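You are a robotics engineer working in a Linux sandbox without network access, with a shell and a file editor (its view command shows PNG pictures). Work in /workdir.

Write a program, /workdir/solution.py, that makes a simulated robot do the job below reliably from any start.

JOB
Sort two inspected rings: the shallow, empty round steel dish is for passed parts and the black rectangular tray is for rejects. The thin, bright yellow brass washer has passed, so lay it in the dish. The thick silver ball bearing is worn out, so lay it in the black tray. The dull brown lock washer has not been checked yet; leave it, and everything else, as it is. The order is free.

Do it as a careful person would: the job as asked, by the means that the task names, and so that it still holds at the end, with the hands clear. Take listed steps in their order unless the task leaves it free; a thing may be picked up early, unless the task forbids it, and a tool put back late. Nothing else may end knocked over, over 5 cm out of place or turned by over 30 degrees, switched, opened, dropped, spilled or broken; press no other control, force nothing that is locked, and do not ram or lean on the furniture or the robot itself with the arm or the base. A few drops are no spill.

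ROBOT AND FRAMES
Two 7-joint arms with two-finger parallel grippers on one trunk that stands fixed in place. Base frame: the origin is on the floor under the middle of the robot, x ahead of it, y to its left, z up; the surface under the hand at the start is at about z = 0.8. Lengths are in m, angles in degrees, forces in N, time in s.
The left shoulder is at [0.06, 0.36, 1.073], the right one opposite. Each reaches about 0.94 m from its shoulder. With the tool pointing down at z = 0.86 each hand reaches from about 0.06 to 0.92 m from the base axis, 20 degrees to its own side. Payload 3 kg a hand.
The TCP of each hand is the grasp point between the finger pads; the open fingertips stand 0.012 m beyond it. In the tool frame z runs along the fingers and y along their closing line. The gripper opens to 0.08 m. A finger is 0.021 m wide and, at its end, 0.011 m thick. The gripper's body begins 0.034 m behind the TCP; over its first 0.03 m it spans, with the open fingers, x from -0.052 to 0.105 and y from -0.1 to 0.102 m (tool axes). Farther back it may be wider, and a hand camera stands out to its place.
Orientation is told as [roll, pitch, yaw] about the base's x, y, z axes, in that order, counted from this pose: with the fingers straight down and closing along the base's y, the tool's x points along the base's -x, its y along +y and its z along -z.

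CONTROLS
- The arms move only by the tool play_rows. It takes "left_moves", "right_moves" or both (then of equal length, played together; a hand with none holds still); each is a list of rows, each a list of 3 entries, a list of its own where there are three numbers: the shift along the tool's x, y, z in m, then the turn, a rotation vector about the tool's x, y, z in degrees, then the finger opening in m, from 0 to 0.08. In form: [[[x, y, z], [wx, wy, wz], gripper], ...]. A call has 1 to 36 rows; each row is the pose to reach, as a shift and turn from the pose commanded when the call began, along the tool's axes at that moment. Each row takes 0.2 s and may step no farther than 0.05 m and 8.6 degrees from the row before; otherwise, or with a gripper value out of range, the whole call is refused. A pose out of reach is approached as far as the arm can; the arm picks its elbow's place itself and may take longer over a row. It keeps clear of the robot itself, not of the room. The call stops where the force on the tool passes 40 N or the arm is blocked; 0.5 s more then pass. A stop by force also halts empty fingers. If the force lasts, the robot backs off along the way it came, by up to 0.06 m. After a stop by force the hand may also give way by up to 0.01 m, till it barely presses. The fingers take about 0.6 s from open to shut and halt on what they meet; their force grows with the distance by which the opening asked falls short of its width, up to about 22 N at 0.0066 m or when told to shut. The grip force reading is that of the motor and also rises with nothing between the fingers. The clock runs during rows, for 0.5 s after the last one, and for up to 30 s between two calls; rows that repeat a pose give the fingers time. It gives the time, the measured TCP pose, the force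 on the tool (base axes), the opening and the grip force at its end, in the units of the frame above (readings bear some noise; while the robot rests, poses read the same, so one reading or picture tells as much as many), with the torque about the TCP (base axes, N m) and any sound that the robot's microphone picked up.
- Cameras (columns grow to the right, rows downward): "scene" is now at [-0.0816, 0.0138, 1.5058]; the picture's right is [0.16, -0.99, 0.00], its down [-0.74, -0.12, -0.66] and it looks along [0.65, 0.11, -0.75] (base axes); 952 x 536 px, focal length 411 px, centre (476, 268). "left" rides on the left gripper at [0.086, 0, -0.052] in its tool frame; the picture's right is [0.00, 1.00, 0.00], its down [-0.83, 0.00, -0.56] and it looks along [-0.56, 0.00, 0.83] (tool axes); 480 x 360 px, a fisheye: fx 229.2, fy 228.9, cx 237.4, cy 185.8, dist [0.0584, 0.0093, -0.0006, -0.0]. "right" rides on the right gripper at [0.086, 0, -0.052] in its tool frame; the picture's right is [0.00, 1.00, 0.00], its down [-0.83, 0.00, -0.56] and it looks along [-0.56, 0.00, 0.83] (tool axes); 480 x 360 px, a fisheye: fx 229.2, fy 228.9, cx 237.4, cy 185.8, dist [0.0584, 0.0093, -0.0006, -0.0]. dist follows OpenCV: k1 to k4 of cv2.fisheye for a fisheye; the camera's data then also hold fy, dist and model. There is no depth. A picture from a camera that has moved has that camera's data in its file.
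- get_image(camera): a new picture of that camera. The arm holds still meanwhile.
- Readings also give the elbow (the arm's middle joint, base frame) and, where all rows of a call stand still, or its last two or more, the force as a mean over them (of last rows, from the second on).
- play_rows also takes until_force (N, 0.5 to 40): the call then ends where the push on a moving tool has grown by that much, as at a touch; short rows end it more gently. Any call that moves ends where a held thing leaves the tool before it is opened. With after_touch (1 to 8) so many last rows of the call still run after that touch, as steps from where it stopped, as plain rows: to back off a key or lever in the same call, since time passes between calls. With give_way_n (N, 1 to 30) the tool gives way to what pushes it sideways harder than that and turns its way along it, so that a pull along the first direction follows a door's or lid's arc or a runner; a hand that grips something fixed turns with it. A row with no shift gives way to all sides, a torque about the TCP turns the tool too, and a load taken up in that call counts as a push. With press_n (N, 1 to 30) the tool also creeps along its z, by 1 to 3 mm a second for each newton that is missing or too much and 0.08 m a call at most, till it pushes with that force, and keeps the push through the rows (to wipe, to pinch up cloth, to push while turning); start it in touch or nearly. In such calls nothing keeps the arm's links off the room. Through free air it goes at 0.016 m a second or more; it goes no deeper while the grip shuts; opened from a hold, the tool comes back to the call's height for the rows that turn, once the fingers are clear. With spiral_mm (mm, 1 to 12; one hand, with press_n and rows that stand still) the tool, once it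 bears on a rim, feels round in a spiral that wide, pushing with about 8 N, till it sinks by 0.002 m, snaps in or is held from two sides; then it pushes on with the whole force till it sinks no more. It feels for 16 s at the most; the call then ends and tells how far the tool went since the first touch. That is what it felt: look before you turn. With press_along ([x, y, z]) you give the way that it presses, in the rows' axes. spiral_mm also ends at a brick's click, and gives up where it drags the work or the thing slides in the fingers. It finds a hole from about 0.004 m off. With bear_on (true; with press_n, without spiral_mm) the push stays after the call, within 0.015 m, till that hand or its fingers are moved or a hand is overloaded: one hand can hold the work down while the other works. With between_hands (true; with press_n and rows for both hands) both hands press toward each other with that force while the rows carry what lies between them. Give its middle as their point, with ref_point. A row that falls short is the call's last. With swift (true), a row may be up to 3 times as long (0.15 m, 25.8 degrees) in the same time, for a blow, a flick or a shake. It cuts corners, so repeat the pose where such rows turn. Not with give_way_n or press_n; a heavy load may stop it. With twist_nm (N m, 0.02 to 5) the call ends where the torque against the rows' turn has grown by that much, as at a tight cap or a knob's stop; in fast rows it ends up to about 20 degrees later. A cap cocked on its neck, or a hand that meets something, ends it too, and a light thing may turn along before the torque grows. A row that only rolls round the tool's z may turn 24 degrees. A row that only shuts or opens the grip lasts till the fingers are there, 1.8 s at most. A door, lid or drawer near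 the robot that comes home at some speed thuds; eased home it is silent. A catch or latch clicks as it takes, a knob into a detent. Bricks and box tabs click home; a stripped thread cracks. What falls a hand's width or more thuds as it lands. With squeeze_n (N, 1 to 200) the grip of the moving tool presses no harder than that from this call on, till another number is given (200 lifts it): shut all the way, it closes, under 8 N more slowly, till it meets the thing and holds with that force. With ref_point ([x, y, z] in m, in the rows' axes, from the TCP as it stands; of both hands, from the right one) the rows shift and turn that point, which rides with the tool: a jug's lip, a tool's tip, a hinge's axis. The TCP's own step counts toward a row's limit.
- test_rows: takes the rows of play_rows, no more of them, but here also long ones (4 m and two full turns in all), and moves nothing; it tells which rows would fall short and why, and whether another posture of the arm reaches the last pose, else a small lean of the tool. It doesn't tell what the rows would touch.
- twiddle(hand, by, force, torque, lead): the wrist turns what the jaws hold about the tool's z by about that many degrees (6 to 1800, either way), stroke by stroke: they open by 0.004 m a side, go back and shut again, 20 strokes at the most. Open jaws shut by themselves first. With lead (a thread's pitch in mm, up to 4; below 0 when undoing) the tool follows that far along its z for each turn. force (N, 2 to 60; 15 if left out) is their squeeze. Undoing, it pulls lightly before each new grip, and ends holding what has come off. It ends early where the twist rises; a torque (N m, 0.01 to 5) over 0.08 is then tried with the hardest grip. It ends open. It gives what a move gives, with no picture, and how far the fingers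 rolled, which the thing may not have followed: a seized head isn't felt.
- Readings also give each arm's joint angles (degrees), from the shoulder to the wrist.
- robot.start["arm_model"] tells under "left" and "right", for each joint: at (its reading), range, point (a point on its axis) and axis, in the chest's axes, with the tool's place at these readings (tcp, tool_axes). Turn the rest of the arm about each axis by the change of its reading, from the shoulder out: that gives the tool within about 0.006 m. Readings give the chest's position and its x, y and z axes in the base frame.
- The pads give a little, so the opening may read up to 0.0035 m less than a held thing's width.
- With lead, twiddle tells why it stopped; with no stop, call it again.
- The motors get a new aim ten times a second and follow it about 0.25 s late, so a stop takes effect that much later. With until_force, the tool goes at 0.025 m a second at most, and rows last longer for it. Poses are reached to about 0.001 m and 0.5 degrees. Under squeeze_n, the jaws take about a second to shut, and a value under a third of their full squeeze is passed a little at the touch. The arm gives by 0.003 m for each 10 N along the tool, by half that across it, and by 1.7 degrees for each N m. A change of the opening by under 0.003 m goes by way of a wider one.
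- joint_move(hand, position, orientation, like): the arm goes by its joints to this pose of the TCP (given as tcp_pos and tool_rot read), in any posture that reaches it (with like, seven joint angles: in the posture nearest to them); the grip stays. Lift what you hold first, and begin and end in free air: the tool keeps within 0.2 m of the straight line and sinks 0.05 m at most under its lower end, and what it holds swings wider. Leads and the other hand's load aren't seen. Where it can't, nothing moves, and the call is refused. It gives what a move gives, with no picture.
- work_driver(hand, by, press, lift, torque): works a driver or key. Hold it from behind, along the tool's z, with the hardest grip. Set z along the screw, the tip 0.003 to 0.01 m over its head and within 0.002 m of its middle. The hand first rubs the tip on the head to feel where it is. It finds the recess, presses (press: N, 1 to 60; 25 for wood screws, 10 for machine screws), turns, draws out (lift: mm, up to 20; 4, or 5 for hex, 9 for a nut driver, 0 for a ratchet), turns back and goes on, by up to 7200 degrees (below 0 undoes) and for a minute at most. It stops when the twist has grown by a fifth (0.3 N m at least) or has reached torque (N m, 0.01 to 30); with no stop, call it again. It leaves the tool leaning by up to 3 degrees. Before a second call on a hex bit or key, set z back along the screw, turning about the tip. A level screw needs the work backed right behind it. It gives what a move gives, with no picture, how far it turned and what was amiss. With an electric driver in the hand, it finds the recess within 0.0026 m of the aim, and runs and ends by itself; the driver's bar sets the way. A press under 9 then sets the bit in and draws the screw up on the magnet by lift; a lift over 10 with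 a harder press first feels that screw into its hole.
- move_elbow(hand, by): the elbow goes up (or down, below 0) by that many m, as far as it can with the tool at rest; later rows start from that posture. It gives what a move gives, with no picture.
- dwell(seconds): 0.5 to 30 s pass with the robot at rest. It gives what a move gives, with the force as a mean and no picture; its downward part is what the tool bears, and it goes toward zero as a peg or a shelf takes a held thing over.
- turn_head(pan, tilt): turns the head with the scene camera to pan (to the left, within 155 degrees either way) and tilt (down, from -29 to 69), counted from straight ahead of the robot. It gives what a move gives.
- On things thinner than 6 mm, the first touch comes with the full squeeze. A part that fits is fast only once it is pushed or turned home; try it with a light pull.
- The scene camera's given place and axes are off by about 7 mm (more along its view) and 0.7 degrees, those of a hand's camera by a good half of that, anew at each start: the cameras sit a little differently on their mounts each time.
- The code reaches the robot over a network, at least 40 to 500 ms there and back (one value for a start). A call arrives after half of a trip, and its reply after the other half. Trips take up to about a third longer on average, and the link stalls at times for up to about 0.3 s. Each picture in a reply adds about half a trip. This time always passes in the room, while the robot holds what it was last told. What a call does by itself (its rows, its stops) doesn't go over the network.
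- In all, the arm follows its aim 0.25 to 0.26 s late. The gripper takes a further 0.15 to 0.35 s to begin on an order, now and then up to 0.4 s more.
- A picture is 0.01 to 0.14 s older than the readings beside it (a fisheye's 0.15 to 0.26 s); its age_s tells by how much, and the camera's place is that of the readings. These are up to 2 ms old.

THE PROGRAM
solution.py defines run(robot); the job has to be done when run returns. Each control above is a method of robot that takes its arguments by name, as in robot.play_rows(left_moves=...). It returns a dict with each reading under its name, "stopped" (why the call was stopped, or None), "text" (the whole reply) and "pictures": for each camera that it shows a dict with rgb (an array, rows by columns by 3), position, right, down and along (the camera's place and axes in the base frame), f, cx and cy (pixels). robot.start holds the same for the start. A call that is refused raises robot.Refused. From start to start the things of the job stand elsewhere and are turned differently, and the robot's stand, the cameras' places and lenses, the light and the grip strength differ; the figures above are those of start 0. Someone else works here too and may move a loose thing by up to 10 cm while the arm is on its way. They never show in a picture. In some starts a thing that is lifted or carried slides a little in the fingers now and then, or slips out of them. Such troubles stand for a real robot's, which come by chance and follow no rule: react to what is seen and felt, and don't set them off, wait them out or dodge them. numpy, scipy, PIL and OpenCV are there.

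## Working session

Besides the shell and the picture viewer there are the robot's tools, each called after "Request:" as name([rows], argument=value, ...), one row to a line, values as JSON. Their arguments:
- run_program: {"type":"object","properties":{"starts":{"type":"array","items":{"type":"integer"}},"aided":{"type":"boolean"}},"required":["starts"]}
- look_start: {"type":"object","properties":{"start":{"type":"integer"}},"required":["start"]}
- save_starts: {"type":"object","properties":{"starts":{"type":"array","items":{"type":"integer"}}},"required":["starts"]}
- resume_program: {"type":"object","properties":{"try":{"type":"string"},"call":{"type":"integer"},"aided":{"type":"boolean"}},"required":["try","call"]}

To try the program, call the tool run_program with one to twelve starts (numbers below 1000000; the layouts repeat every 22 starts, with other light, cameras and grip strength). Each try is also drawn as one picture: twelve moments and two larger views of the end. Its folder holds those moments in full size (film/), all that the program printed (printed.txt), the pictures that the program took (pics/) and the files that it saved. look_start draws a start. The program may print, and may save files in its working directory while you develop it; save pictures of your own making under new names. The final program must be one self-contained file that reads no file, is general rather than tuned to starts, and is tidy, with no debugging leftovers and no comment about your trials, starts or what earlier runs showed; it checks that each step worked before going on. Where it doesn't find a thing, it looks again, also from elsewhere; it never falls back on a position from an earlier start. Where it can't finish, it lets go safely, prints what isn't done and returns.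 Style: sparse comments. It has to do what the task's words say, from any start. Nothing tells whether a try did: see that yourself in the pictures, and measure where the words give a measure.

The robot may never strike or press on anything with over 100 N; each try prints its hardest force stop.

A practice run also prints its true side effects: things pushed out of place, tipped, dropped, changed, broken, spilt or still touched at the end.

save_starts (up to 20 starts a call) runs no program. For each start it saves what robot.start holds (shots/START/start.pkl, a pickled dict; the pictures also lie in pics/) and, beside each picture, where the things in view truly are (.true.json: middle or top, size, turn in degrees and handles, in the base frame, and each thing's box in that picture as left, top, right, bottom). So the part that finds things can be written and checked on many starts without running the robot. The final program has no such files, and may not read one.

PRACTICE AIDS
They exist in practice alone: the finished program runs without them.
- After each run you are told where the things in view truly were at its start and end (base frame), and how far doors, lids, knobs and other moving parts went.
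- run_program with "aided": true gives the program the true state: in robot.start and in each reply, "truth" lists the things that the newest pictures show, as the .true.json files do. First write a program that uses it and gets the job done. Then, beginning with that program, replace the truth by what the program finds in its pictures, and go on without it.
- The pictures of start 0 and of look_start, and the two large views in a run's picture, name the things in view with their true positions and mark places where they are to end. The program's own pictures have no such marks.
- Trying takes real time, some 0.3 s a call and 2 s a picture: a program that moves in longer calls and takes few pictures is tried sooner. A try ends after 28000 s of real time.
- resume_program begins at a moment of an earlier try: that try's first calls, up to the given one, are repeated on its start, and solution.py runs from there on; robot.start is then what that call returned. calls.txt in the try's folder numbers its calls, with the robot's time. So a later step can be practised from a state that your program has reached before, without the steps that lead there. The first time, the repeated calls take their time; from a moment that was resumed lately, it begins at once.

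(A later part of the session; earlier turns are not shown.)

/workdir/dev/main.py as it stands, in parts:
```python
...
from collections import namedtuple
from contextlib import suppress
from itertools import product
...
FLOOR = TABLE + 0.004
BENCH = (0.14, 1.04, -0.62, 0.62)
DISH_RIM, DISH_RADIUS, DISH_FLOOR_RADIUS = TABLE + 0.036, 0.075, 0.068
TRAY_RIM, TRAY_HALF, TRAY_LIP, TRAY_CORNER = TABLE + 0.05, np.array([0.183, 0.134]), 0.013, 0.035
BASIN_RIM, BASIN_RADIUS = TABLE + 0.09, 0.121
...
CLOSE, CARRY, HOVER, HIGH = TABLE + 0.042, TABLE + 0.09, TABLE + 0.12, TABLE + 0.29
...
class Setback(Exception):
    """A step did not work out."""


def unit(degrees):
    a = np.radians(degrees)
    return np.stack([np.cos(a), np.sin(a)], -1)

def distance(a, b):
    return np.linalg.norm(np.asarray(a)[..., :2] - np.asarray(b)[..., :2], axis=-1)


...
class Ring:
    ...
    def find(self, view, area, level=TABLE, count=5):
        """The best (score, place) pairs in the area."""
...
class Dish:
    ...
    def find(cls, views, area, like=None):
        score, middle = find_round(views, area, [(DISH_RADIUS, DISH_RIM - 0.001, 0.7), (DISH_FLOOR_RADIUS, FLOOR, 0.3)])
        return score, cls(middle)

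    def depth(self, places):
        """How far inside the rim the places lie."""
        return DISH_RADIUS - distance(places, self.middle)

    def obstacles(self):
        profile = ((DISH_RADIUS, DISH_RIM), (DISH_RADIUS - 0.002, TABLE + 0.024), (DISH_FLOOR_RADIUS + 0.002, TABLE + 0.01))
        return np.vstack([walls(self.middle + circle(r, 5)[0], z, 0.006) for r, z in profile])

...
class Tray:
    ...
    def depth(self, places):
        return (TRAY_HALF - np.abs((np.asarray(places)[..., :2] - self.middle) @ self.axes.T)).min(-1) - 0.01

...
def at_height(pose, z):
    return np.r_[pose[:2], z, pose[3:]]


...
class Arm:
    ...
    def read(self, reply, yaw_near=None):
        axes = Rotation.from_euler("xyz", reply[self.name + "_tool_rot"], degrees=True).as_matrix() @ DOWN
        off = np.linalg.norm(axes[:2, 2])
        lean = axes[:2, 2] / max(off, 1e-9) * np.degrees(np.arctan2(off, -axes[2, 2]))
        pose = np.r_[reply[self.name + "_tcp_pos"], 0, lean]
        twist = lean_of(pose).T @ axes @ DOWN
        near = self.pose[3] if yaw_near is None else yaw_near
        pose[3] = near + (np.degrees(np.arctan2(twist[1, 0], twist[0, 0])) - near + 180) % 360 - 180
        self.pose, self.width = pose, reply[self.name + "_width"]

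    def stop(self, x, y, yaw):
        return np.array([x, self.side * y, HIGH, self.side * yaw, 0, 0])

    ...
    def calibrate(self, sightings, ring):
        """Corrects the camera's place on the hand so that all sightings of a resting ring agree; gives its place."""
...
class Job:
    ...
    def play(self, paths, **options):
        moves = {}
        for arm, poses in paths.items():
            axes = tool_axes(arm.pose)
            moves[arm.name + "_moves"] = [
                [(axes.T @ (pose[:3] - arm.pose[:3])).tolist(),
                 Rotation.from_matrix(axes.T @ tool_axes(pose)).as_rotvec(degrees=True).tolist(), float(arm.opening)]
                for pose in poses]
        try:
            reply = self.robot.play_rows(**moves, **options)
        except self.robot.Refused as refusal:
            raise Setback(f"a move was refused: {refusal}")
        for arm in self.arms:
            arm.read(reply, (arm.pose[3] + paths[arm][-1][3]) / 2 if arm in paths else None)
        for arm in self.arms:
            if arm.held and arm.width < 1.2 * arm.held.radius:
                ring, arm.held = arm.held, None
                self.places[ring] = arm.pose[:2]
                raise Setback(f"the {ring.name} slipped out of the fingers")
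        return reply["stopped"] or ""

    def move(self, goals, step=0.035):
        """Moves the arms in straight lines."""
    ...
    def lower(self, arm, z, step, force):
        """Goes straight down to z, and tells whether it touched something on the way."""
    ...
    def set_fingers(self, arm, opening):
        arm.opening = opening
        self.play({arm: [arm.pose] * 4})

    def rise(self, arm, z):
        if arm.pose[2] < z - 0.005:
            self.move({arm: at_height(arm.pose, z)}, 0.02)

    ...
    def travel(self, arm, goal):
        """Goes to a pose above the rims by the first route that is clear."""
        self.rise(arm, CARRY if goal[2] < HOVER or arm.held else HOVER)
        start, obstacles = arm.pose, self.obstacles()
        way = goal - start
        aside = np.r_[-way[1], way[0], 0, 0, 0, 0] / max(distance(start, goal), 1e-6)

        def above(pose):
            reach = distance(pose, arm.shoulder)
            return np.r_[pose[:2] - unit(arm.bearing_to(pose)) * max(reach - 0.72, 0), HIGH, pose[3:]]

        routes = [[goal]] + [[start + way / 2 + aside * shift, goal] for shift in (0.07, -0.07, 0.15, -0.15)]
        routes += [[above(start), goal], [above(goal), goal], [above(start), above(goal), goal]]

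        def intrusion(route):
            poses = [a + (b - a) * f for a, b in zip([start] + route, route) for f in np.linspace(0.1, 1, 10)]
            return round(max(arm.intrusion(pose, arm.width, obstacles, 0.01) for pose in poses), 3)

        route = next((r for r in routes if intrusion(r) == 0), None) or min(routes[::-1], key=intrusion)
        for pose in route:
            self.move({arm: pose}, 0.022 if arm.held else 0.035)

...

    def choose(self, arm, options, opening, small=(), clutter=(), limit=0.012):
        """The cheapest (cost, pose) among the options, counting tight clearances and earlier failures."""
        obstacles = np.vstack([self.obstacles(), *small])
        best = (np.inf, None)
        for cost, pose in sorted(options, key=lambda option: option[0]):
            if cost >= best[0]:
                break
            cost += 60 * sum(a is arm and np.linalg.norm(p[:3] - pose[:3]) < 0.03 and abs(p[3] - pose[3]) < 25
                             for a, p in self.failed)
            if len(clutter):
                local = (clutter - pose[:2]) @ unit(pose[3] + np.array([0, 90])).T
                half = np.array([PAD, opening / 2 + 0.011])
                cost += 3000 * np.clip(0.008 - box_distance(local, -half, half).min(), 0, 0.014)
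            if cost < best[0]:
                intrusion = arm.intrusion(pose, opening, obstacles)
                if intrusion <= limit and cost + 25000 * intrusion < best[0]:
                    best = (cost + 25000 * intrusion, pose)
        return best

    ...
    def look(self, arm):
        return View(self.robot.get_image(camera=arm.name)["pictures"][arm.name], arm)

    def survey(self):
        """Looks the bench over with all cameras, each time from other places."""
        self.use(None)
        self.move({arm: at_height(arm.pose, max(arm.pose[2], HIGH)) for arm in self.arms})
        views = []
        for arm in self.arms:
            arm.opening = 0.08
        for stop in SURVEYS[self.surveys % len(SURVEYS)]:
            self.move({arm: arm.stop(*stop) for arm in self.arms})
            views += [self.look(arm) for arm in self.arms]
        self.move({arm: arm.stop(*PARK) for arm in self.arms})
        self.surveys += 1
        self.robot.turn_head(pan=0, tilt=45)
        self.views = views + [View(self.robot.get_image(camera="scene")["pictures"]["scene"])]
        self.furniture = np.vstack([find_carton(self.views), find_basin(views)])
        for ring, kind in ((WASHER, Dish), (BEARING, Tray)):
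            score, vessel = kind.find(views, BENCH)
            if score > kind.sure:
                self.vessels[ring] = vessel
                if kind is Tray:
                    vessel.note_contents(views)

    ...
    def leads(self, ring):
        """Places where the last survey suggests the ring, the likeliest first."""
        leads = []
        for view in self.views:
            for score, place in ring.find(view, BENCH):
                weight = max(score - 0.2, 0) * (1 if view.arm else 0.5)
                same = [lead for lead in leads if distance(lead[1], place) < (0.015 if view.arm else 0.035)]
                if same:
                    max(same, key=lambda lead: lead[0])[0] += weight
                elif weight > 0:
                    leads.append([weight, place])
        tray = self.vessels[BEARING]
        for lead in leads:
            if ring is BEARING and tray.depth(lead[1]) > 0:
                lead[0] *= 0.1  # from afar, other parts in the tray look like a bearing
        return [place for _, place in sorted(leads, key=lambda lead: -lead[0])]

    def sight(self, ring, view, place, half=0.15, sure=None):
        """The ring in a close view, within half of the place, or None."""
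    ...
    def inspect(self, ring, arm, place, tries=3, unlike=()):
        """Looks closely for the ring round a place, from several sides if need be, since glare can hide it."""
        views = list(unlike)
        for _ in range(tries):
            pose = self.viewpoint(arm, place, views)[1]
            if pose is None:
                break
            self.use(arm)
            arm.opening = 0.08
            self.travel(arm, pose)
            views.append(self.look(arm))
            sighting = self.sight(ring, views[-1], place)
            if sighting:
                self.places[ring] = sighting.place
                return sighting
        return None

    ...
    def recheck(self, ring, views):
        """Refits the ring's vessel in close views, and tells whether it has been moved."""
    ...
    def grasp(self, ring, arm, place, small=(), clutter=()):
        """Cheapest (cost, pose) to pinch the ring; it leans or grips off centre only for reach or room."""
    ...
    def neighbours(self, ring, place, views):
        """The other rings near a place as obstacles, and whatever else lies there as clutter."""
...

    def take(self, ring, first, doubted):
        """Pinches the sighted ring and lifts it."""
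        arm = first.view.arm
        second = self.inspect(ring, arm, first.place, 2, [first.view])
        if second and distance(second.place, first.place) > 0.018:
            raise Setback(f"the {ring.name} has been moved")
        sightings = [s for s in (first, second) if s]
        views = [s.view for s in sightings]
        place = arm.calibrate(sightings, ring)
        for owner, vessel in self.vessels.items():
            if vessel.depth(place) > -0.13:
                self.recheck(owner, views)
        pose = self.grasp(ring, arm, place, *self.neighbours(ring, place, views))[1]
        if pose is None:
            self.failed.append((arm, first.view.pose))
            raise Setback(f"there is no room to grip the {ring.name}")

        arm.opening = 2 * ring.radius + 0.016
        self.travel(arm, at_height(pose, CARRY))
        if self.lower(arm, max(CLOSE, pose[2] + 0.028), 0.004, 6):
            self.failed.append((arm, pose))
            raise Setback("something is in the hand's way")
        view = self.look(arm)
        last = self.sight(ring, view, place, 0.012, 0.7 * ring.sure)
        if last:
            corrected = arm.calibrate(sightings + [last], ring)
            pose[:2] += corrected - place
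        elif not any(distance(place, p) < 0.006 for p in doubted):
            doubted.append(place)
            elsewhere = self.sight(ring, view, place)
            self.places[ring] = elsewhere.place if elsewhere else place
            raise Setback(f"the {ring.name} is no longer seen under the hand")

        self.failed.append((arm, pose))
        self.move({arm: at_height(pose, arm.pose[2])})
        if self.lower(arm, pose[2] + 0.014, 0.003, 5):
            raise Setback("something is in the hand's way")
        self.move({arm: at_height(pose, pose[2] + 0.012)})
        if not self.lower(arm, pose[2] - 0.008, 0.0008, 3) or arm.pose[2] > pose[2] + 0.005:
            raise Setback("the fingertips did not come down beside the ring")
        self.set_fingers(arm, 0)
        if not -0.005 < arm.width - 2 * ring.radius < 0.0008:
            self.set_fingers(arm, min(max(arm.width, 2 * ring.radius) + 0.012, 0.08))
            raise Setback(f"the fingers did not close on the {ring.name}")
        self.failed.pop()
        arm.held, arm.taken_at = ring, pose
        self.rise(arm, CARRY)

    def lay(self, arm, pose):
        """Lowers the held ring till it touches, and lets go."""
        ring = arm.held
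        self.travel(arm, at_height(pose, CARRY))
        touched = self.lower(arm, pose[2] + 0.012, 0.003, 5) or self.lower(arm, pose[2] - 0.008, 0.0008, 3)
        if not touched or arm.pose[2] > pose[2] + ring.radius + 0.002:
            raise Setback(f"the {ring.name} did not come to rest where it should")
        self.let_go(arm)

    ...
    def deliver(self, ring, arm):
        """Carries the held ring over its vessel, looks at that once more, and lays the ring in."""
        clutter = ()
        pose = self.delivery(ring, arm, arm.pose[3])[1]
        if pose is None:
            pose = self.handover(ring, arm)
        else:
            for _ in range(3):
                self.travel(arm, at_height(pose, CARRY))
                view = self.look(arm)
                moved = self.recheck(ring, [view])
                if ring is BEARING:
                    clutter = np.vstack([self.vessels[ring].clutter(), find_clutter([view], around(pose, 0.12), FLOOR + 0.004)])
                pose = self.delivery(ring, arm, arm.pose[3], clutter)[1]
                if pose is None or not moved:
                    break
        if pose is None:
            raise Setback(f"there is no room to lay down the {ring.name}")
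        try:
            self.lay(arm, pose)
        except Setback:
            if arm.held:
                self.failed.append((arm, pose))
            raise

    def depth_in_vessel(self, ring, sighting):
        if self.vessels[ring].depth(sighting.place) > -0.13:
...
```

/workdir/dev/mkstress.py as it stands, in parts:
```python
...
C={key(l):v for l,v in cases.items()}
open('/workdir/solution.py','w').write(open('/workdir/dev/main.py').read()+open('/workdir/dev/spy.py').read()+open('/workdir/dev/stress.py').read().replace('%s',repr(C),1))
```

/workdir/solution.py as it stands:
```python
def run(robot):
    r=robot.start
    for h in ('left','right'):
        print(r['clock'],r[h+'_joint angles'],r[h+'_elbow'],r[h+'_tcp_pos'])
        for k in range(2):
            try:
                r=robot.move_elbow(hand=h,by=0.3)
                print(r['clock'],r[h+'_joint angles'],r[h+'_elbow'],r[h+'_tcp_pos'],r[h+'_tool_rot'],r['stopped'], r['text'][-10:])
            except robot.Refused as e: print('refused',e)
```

```bash
cd /workdir; awk '/real job/{f=1} f' runs/009_start94/out.txt | grep -v " pic " | cut -c1-125 | awk '/ 151 t/{f=1} f' | head -44; echo; awk '/real job/{f=1} f' runs/009_start98/out.txt | grep -v " pic " | cut -c1-125 | awk '/ 97 t/{f=1} f' | head -28
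```

```text
  151 t376.7 right 4  [0.4525, -0.4149, 0.8119] [0.1, -0.1, 7.0] w 0.031 
  152 t379.1 right 9  [0.453, -0.4152, 0.8901] [0.1, -0.1, 7.0] w 0.031 
      TRUE worn ball bearing [0.452, -0.415, 0.805] -> [0.452, -0.415, 0.883] tilt 0
   > release ('right', 54, array([  0.597 ,   0.2776,   0.8226, 169.8903,   9.6638,  11.4722])) 1.5s
  153 t382.7 right 27  [0.4752, -0.3063, 0.8895] [0.6, -2.0, 32.8] w 0.0001 stopped in row 8 (right hand): the held thing lef
      TRUE worn ball bearing [0.452, -0.415, 0.883] -> [0.456, -0.373, 0.804] tilt 0
## Trying again: the ball bearing slipped out of the fingers.
   > grasp ('left', 0, array([  0.4752,  -0.3063,   0.812 , -73.055 ,   0.    ,  -0.    ])) 0.0s
   > release ('left', 19, array([  0.674 ,   0.265 ,   0.816 , -23.7833,   0.    ,  -0.    ])) 0.1s
   > grasp ('right', 0, array([ 0.4752, -0.3063,  0.812 , 22.3795,  0.    ,  0.    ])) 0.0s
   > release ('right', 53, array([  0.597 ,   0.2776,   0.8226, 169.8903,   9.6638,  11.4722])) 1.0s
  154 t385.8 right 7  [0.4742, -0.3071, 0.92] [0.6, -2.0, 32.7] w 0.0001 
  155 t389.6 right 16  [0.2995, -0.6, 1.0904] [0.1, -0.1, -30.3] w 0.0001 
  156 t395.6 left 27  [0.4442, -0.1446, 0.9507] [-0.1, 0.2, -54.7] w 0.0795 
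  157 t398.2 left 10  [0.4755, -0.3049, 0.9196] [0.3, 0.0, -72.8] w 0.0795 
   > sight ('ball bearing', array([ 0.4596, -0.3769]), array([ 3.6, -3.9])) 0.3s
   > grasp ('left', 48, array([  0.4594,  -0.3759,   0.8144, -76.515 ,   3.7311, -15.5589])) 0.0s
   > release ('left', 19, array([  0.674 ,   0.265 ,   0.816 , -23.7833,   0.    ,  -0.    ])) 0.1s
   > grasp ('right', 0, array([ 0.4596, -0.3769,  0.812 , 12.5938,  0.    ,  0.    ])) 0.0s
   > release ('right', 54, array([  0.597 ,   0.2776,   0.8226, 169.8903,   9.6638,  11.4722])) 1.4s
  159 t404.3 left 17  [0.4592, -0.3777, 0.9202] [-17.6, -16.8, -14.4] w 0.0795 
   > sight ('ball bearing', array([ 0.4656, -0.3765]), array([ 9.6, -3.5])) 0.3s
   > calibrate (2, 'CALERR', array([6.2, 0.8]), array([ 3.6, -2.9, -0.8])) 0.0s
   > neighbours ([], 59) 0.6s
   > grasp ('left', 48, array([  0.4619,  -0.3711,   0.8144, -76.2043,   3.8154, -15.5384])) 0.1s
  161 t409.0 left 15  [0.4619, -0.3709, 0.8898] [0.0, -16.2, -75.8] w 0.0474 
  162 t412.0 left 12 uf [0.4618, -0.3701, 0.8414] [0.0, -16.2, -75.8] w 0.0474 
   > sight ('ball bearing', array([ 0.4612, -0.3718]), array([5.2, 1.2])) 0.1s
   > calibrate (3, 'CALERR', array([5.3, 1.1]), array([ 3.4, -3.3, -2.4])) 0.0s
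  164 t414.0 left 6  [0.4604, -0.3717, 0.842] [0.1, -15.7, -76.3] w 0.0474 
  165 t415.5 left 5 uf [0.4604, -0.3715, 0.8288] [0.1, -15.7, -76.3] w 0.0474 
  166 t417.3 left 6  [0.4615, -0.3705, 0.8268] [0.0, -16.2, -76.3] w 0.0474 
  167 t421.5 left 26 uf [0.461, -0.3711, 0.8145] [0.0, -16.2, -76.3] w 0.0474 stopped in row 18 (left hand): the force on the
  168 t423.2 left 4  [0.461, -0.3711, 0.8146] [-0.3, -16.1, -76.2] w 0.0304 
      TRUE worn ball bearing [0.456, -0.373, 0.804] -> [0.461, -0.372, 0.805] tilt 0
  169 t425.6 left 9  [0.4611, -0.3708, 0.8904] [-0.3, -16.1, -76.2] w 0.0304 
      TRUE worn ball bearing [0.461, -0.372, 0.805] -> [0.461, -0.372, 0.88] tilt 0
   > release ('left', 19, array([  0.674 ,   0.265 ,   0.816 , -23.7833,   0.    ,  -0.    ])) 0.1s
  170 t429.1 left 27  [0.5421, -0.1344, 0.8907] [-3.4, -9.7, -56.0] w 0.0 stopped in row 15 (left hand): the held thing left 
      TRUE worn ball bearing [0.461, -0.372, 0.88] -> [0.509, -0.223, 0.804] tilt 180
## Trying again: the ball bearing slipped out of the fingers.
   > grasp ('left', 0, array([  0.5421,  -0.1344,   0.812 , -60.704 ,   0.    ,  -0.    ])) 0.0s
   > release ('left', 18, array([  0.674 ,   0.265 ,   0.816 , -23.7833,   0.    ,  -0.    ])) 0.1s
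   > grasp ('right', 0, array([ 0.5421, -0.1344,  0.812 , 40.078 ,  0.    ,  0.    ])) 0.0s

  97 t260.6 right 12 uf [0.6695, -0.178, 0.8417] [0.0, 0.2, 1.4] w 0.0356 
   > sight ('brass washer', array([ 0.6698, -0.1773]), array([0.8, 0.7])) 0.0s
   > calibrate (3, 'CALERR', array([0.5, 0.2]), array([-3.2,  2.8,  1.5])) 0.0s
  99 t262.8 right 6  [0.6695, -0.1779, 0.8419] [0.0, 0.2, 2.0] w 0.0356 
  100 t264.7 right 6 uf [0.6696, -0.1777, 0.826] [0.0, 0.2, 2.0] w 0.0356 
  101 t266.6 right 6  [0.6689, -0.1783, 0.8248] [0.0, -0.3, 1.5] w 0.0356 
  102 t271.0 right 26 uf [0.6688, -0.1777, 0.812] [0.0, -0.3, 1.5] w 0.0356 stopped in row 19 (right hand): the force on the 
  103 t272.9 right 4  [0.6688, -0.1777, 0.812] [0.0, -0.3, 1.5] w 0.0176 
  104 t275.4 right 9  [0.6691, -0.1785, 0.8901] [0.0, -0.3, 1.5] w 0.0176 
      TRUE brass washer [0.669, -0.178, 0.801] -> [0.67, -0.179, 0.879] tilt 0
   > release ('right', 2, array([ 0.764 , -0.182 ,  0.816 , 29.1908,  0.    ,  0.    ])) 0.0s
  105 t278.1 right 10  [0.764, -0.181, 0.8895] [0.0, 0.0, 29.3] w 0.0176 
      TRUE brass washer [0.67, -0.179, 0.879] -> [0.764, -0.181, 0.879] tilt 0
   > recheck ('steel dish', array([ 0.766, -0.182]), False) 0.1s
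   > release ('right', 0, array([ 0.766 , -0.182 ,  0.816 , 29.1522,  0.    ,  0.    ])) 0.0s
  107 t280.4 right 6  [0.7659, -0.1825, 0.8898] [-0.1, 0.0, 29.3] w 0.0176 
  108 t282.3 right 21 uf [0.7657, -0.1827, 0.8761] [0.0, 0.0, 29.3] w 0.0 stopped in row 7 (right hand): the held thing left 
      TRUE brass washer [0.766, -0.182, 0.879] -> [0.767, -0.186, 0.805] tilt 0
## Trying again: the brass washer slipped out of the fingers.
  109 t284.6 right 8  [0.7655, -0.1825, 0.9205] [-0.1, -0.1, 29.3] w 0.0795 
  110 t286.6 right 6  [0.7654, -0.1826, 0.9192] [0.0, -0.1, 29.3] w 0.0795 
   > sight ('brass washer', array([ 0.7667, -0.1857]), array([-0.3,  0.3])) 0.3s
   > recheck ('steel dish', array([ 0.764, -0.182]), False) 0.1s
   > leads [array([ 0.5964, -0.065 ]), array([0.7226, 0.6006]), array([0.741, 0.614])] 3.6s
   > grasp ('left', 0, array([  0.5964,  -0.065 ,   0.812 , -53.3986,   0.    ,  -0.    ])) 0.0s
   > release ('left', 16, array([  0.722 ,   0.166 ,   0.816 , -31.3364,   0.    ,  -0.    ])) 0.1s
   > grasp ('right', 0, array([ 0.5964, -0.065 ,  0.812 , 43.8114,  0.    ,  0.    ])) 0.0s
   > release ('right', 31, array([ 0.6904,  0.1647,  0.8187, 54.7718,  7.686 ,  6.3973])) 0.5s
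```

```bash
cd /workdir; ls runs/006_start45 runs/005_start0; for f in runs/00[789]*/out.txt; do grep -A1 "held thing le" $f | grep TRUE | sed "s|^|$(basename $(dirname $f)) |" | cut -c1-120; done; grep -h -i "slip\|left the" runs/00[56]*/printed.txt | cut -c1-150 | head -30
```

```text
runs/005_start0:
calls.txt
film
film.png
log.pkl
pics
printed.txt
solution.py

runs/006_start45:
calls.txt
film
film.png
log.pkl
out.txt
pics
printed.txt
solution.py
007_start57       TRUE worn ball bearing [0.545, -0.07, 0.805] -> [0.59, -0.111, 0.804] tilt 180
008_start61       TRUE brass washer [0.591, -0.124, 0.879] -> [0.748, -0.091, 0.805] tilt 0
008_start61       TRUE worn ball bearing [0.541, -0.222, 0.883] -> [0.571, -0.084, 0.804] tilt 0
008_start62       TRUE brass washer [0.52, -0.141, 0.879] -> [0.717, -0.103, 0.801] tilt 180
008_start62       TRUE worn ball bearing [0.456, -0.035, 0.883] -> [0.499, 0.083, 0.804] tilt 0
008_start62       TRUE worn ball bearing [0.499, 0.083, 0.805] -> [0.484, 0.076, 0.804] tilt 180
009_start94       TRUE worn ball bearing [0.452, -0.415, 0.883] -> [0.456, -0.373, 0.804] tilt 0
009_start94       TRUE worn ball bearing [0.461, -0.372, 0.88] -> [0.509, -0.223, 0.804] tilt 180
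009_start95       TRUE brass washer [0.338, -0.062, 0.88] -> [0.378, -0.055, 0.801] tilt 0
009_start98       TRUE brass washer [0.454, -0.078, 0.878] -> [0.494, -0.095, 0.801] tilt 0
009_start98       TRUE brass washer [0.493, -0.096, 0.879] -> [0.633, -0.162, 0.801] tilt 0
009_start98       TRUE brass washer [0.766, -0.182, 0.879] -> [0.767, -0.186, 0.805] tilt 0
GO right [ 0.615 -0.227  0.885] {} err [ 0.3 -0.1  0. ] [0.1, 0.1, 13.4] w 0.0004 t 69.7 stopped in row 9 (right hand): the held thing left the tool; 
stopped in row 9 (right hand): the held thing left the tool; the commanded pose is now the measured one
```

```bash
cd /workdir; python3 - <<'E'
p='dev/main.py'; s=open(p).read()
def rep(a,b):
    global s
    assert s.count(a)==1,(s.count(a),a)
    s=s.replace(a,b)
rep('from contextlib import suppress','from contextlib import contextmanager, suppress')
rep('''BENCH = (0.14, 1.04, -0.62, 0.62)
''','''BENCH = (0.14, 1.04, -0.62, 0.62)
WITHIN_REACH = (0.14, 0.95, -0.52, 0.52)
''')
rep('ring.find(view, BENCH)','ring.find(view, WITHIN_REACH)')
rep('''    """A step did not work out."""
''','''    """A step did not work out."""


class Slip(Setback):
    """The held ring left the fingers."""
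''')
rep('raise Setback(f"the {ring.name} slipped out of the fingers")','raise Slip(f"the {ring.name} slipped out of the fingers")')
rep('''        self.pose, self.width = pose, reply[self.name + "_width"]
''','''        self.pose, self.width = pose, reply[self.name + "_width"]
        self.swivel = reply[self.name + "_joint angles"][2]
''')
rep('''    def obstacles(self):
        return np.vstack([self.furniture]''','''    def raise_elbow(self, arm):
        """An elbow that is left to wander aside ends up running a shoulder joint into its stop."""
        if abs(arm.swivel) > 33:
            with suppress(self.robot.Refused):
                arm.read(self.robot.move_elbow(hand=arm.name, by=0.3))

    def obstacles(self):
        return np.vstack([self.furniture]''')
rep('''else HOVER)
        start, obstacles''','''else HOVER)
        self.raise_elbow(arm)
        start, obstacles''')
rep('''            arm.opening = 0.08
        for stop in''','''            self.raise_elbow(arm)
            arm.opening = 0.08
        for stop in''')
rep('''    def choose(self, arm, options''','''    @contextmanager
    def trying(self, arm, pose):
        """Notes a pose that leads to a setback, so that the next try prefers another."""
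        try:
            yield
        except Setback as setback:
            if not isinstance(setback, Slip):
                self.failed.append((arm, pose))
            raise

    def choose(self, arm, options''')
rep('''            self.travel(arm, pose)
            views.append''','''            with self.trying(arm, pose):
                self.travel(arm, pose)
            views.append''')
a=s.index('    def take(self, ring'); b=s.index('    def lay(self')
s=s[:a]+'''    def take(self, ring, first, doubted):
        """Pinches the sighted ring and lifts it."""
        arm = first.view.arm
        second = self.inspect(ring, arm, first.place, 2, [first.view])
        if second and distance(second.place, first.place) > 0.018:
            raise Setback(f"the {ring.name} has been moved")
        sightings = [s for s in (first, second) if s]
        views = [s.view for s in sightings]
        place = arm.calibrate(sightings, ring)
        for owner, vessel in self.vessels.items():
            if vessel.depth(place) > -0.13:
                self.recheck(owner, views)
        pose = self.grasp(ring, arm, place, *self.neighbours(ring, place, views))[1]
        if pose is None:
            raise Setback(f"there is no room to grip the {ring.name}")

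        arm.opening = 2 * ring.radius + 0.016
        with self.trying(arm, pose):
            self.travel(arm, at_height(pose, CARRY))
            if self.lower(arm, max(CLOSE, pose[2] + 0.028), 0.004, 6):
                raise Setback("something is in the hand's way")
        view = self.look(arm)
        last = self.sight(ring, view, place, 0.012, 0.7 * ring.sure)
        if last:
            pose[:2] += arm.calibrate(sightings + [last], ring) - place
        elif not any(distance(place, p) < 0.006 for p in doubted):
            # A rim may hide it from this close, so a place that is confirmed once more from above is trusted.
            doubted.append(place)
            elsewhere = self.sight(ring, view, place)
            self.places[ring] = elsewhere.place if elsewhere else place
            raise Setback(f"the {ring.name} is no longer seen under the hand")
        with self.trying(arm, pose):
            self.pinch(ring, arm, pose)
        arm.held, arm.taken_at = ring, pose
        self.rise(arm, CARRY)

    def pinch(self, ring, arm, pose):
        """Feels for the surface beside the ring and closes the fingers there."""
        self.move({arm: at_height(pose, arm.pose[2])})
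        if self.lower(arm, pose[2] + 0.014, 0.003, 5):
            raise Setback("something is in the hand's way")
        self.move({arm: at_height(pose, pose[2] + 0.012)})
        # After failures at this place, allow for a ring that lies on top of another part.
        perch = 0.011 if sum(distance(p, pose) < 0.02 for _, p in self.failed) > 1 else 0.005
        if not self.lower(arm, pose[2] - 0.008, 0.0008, 3) or arm.pose[2] > pose[2] + perch:
            raise Setback("the fingertips did not come down beside the ring")
        self.set_fingers(arm, 0)
        if not -0.005 < arm.width - 2 * ring.radius < 0.0008:
            self.set_fingers(arm, min(max(arm.width, 2 * ring.radius) + 0.012, 0.08))
            raise Setback(f"the fingers did not close on the {ring.name}")

'''+s[b:]
rep('''                self.travel(arm, at_height(pose, CARRY))
                view = self.look(arm)''','''                with self.trying(arm, pose):
                    self.travel(arm, at_height(pose, CARRY))
                view = self.look(arm)''')
rep('''        try:
            self.lay(arm, pose)
        except Setback:
            if arm.held:
                self.failed.append((arm, pose))
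            raise
''','''        with self.trying(arm, pose):
            self.lay(arm, pose)
''')
open(p,'w').write(s)
E
sed -i 's/            if name == .play_rows.:/            if name == "move_elbow": log("  %d ELBOW" % s.n, kw, L[kw["hand"] + "_joint angles"])\n&/' dev/spy.py; cat dev/main.py dev/spy.py > solution.py; python3 -m py_compile solution.py; python3 -m pyflakes dev/main.py 2>&1 | head
```

```text
python3.13: No module named pyflakes
```

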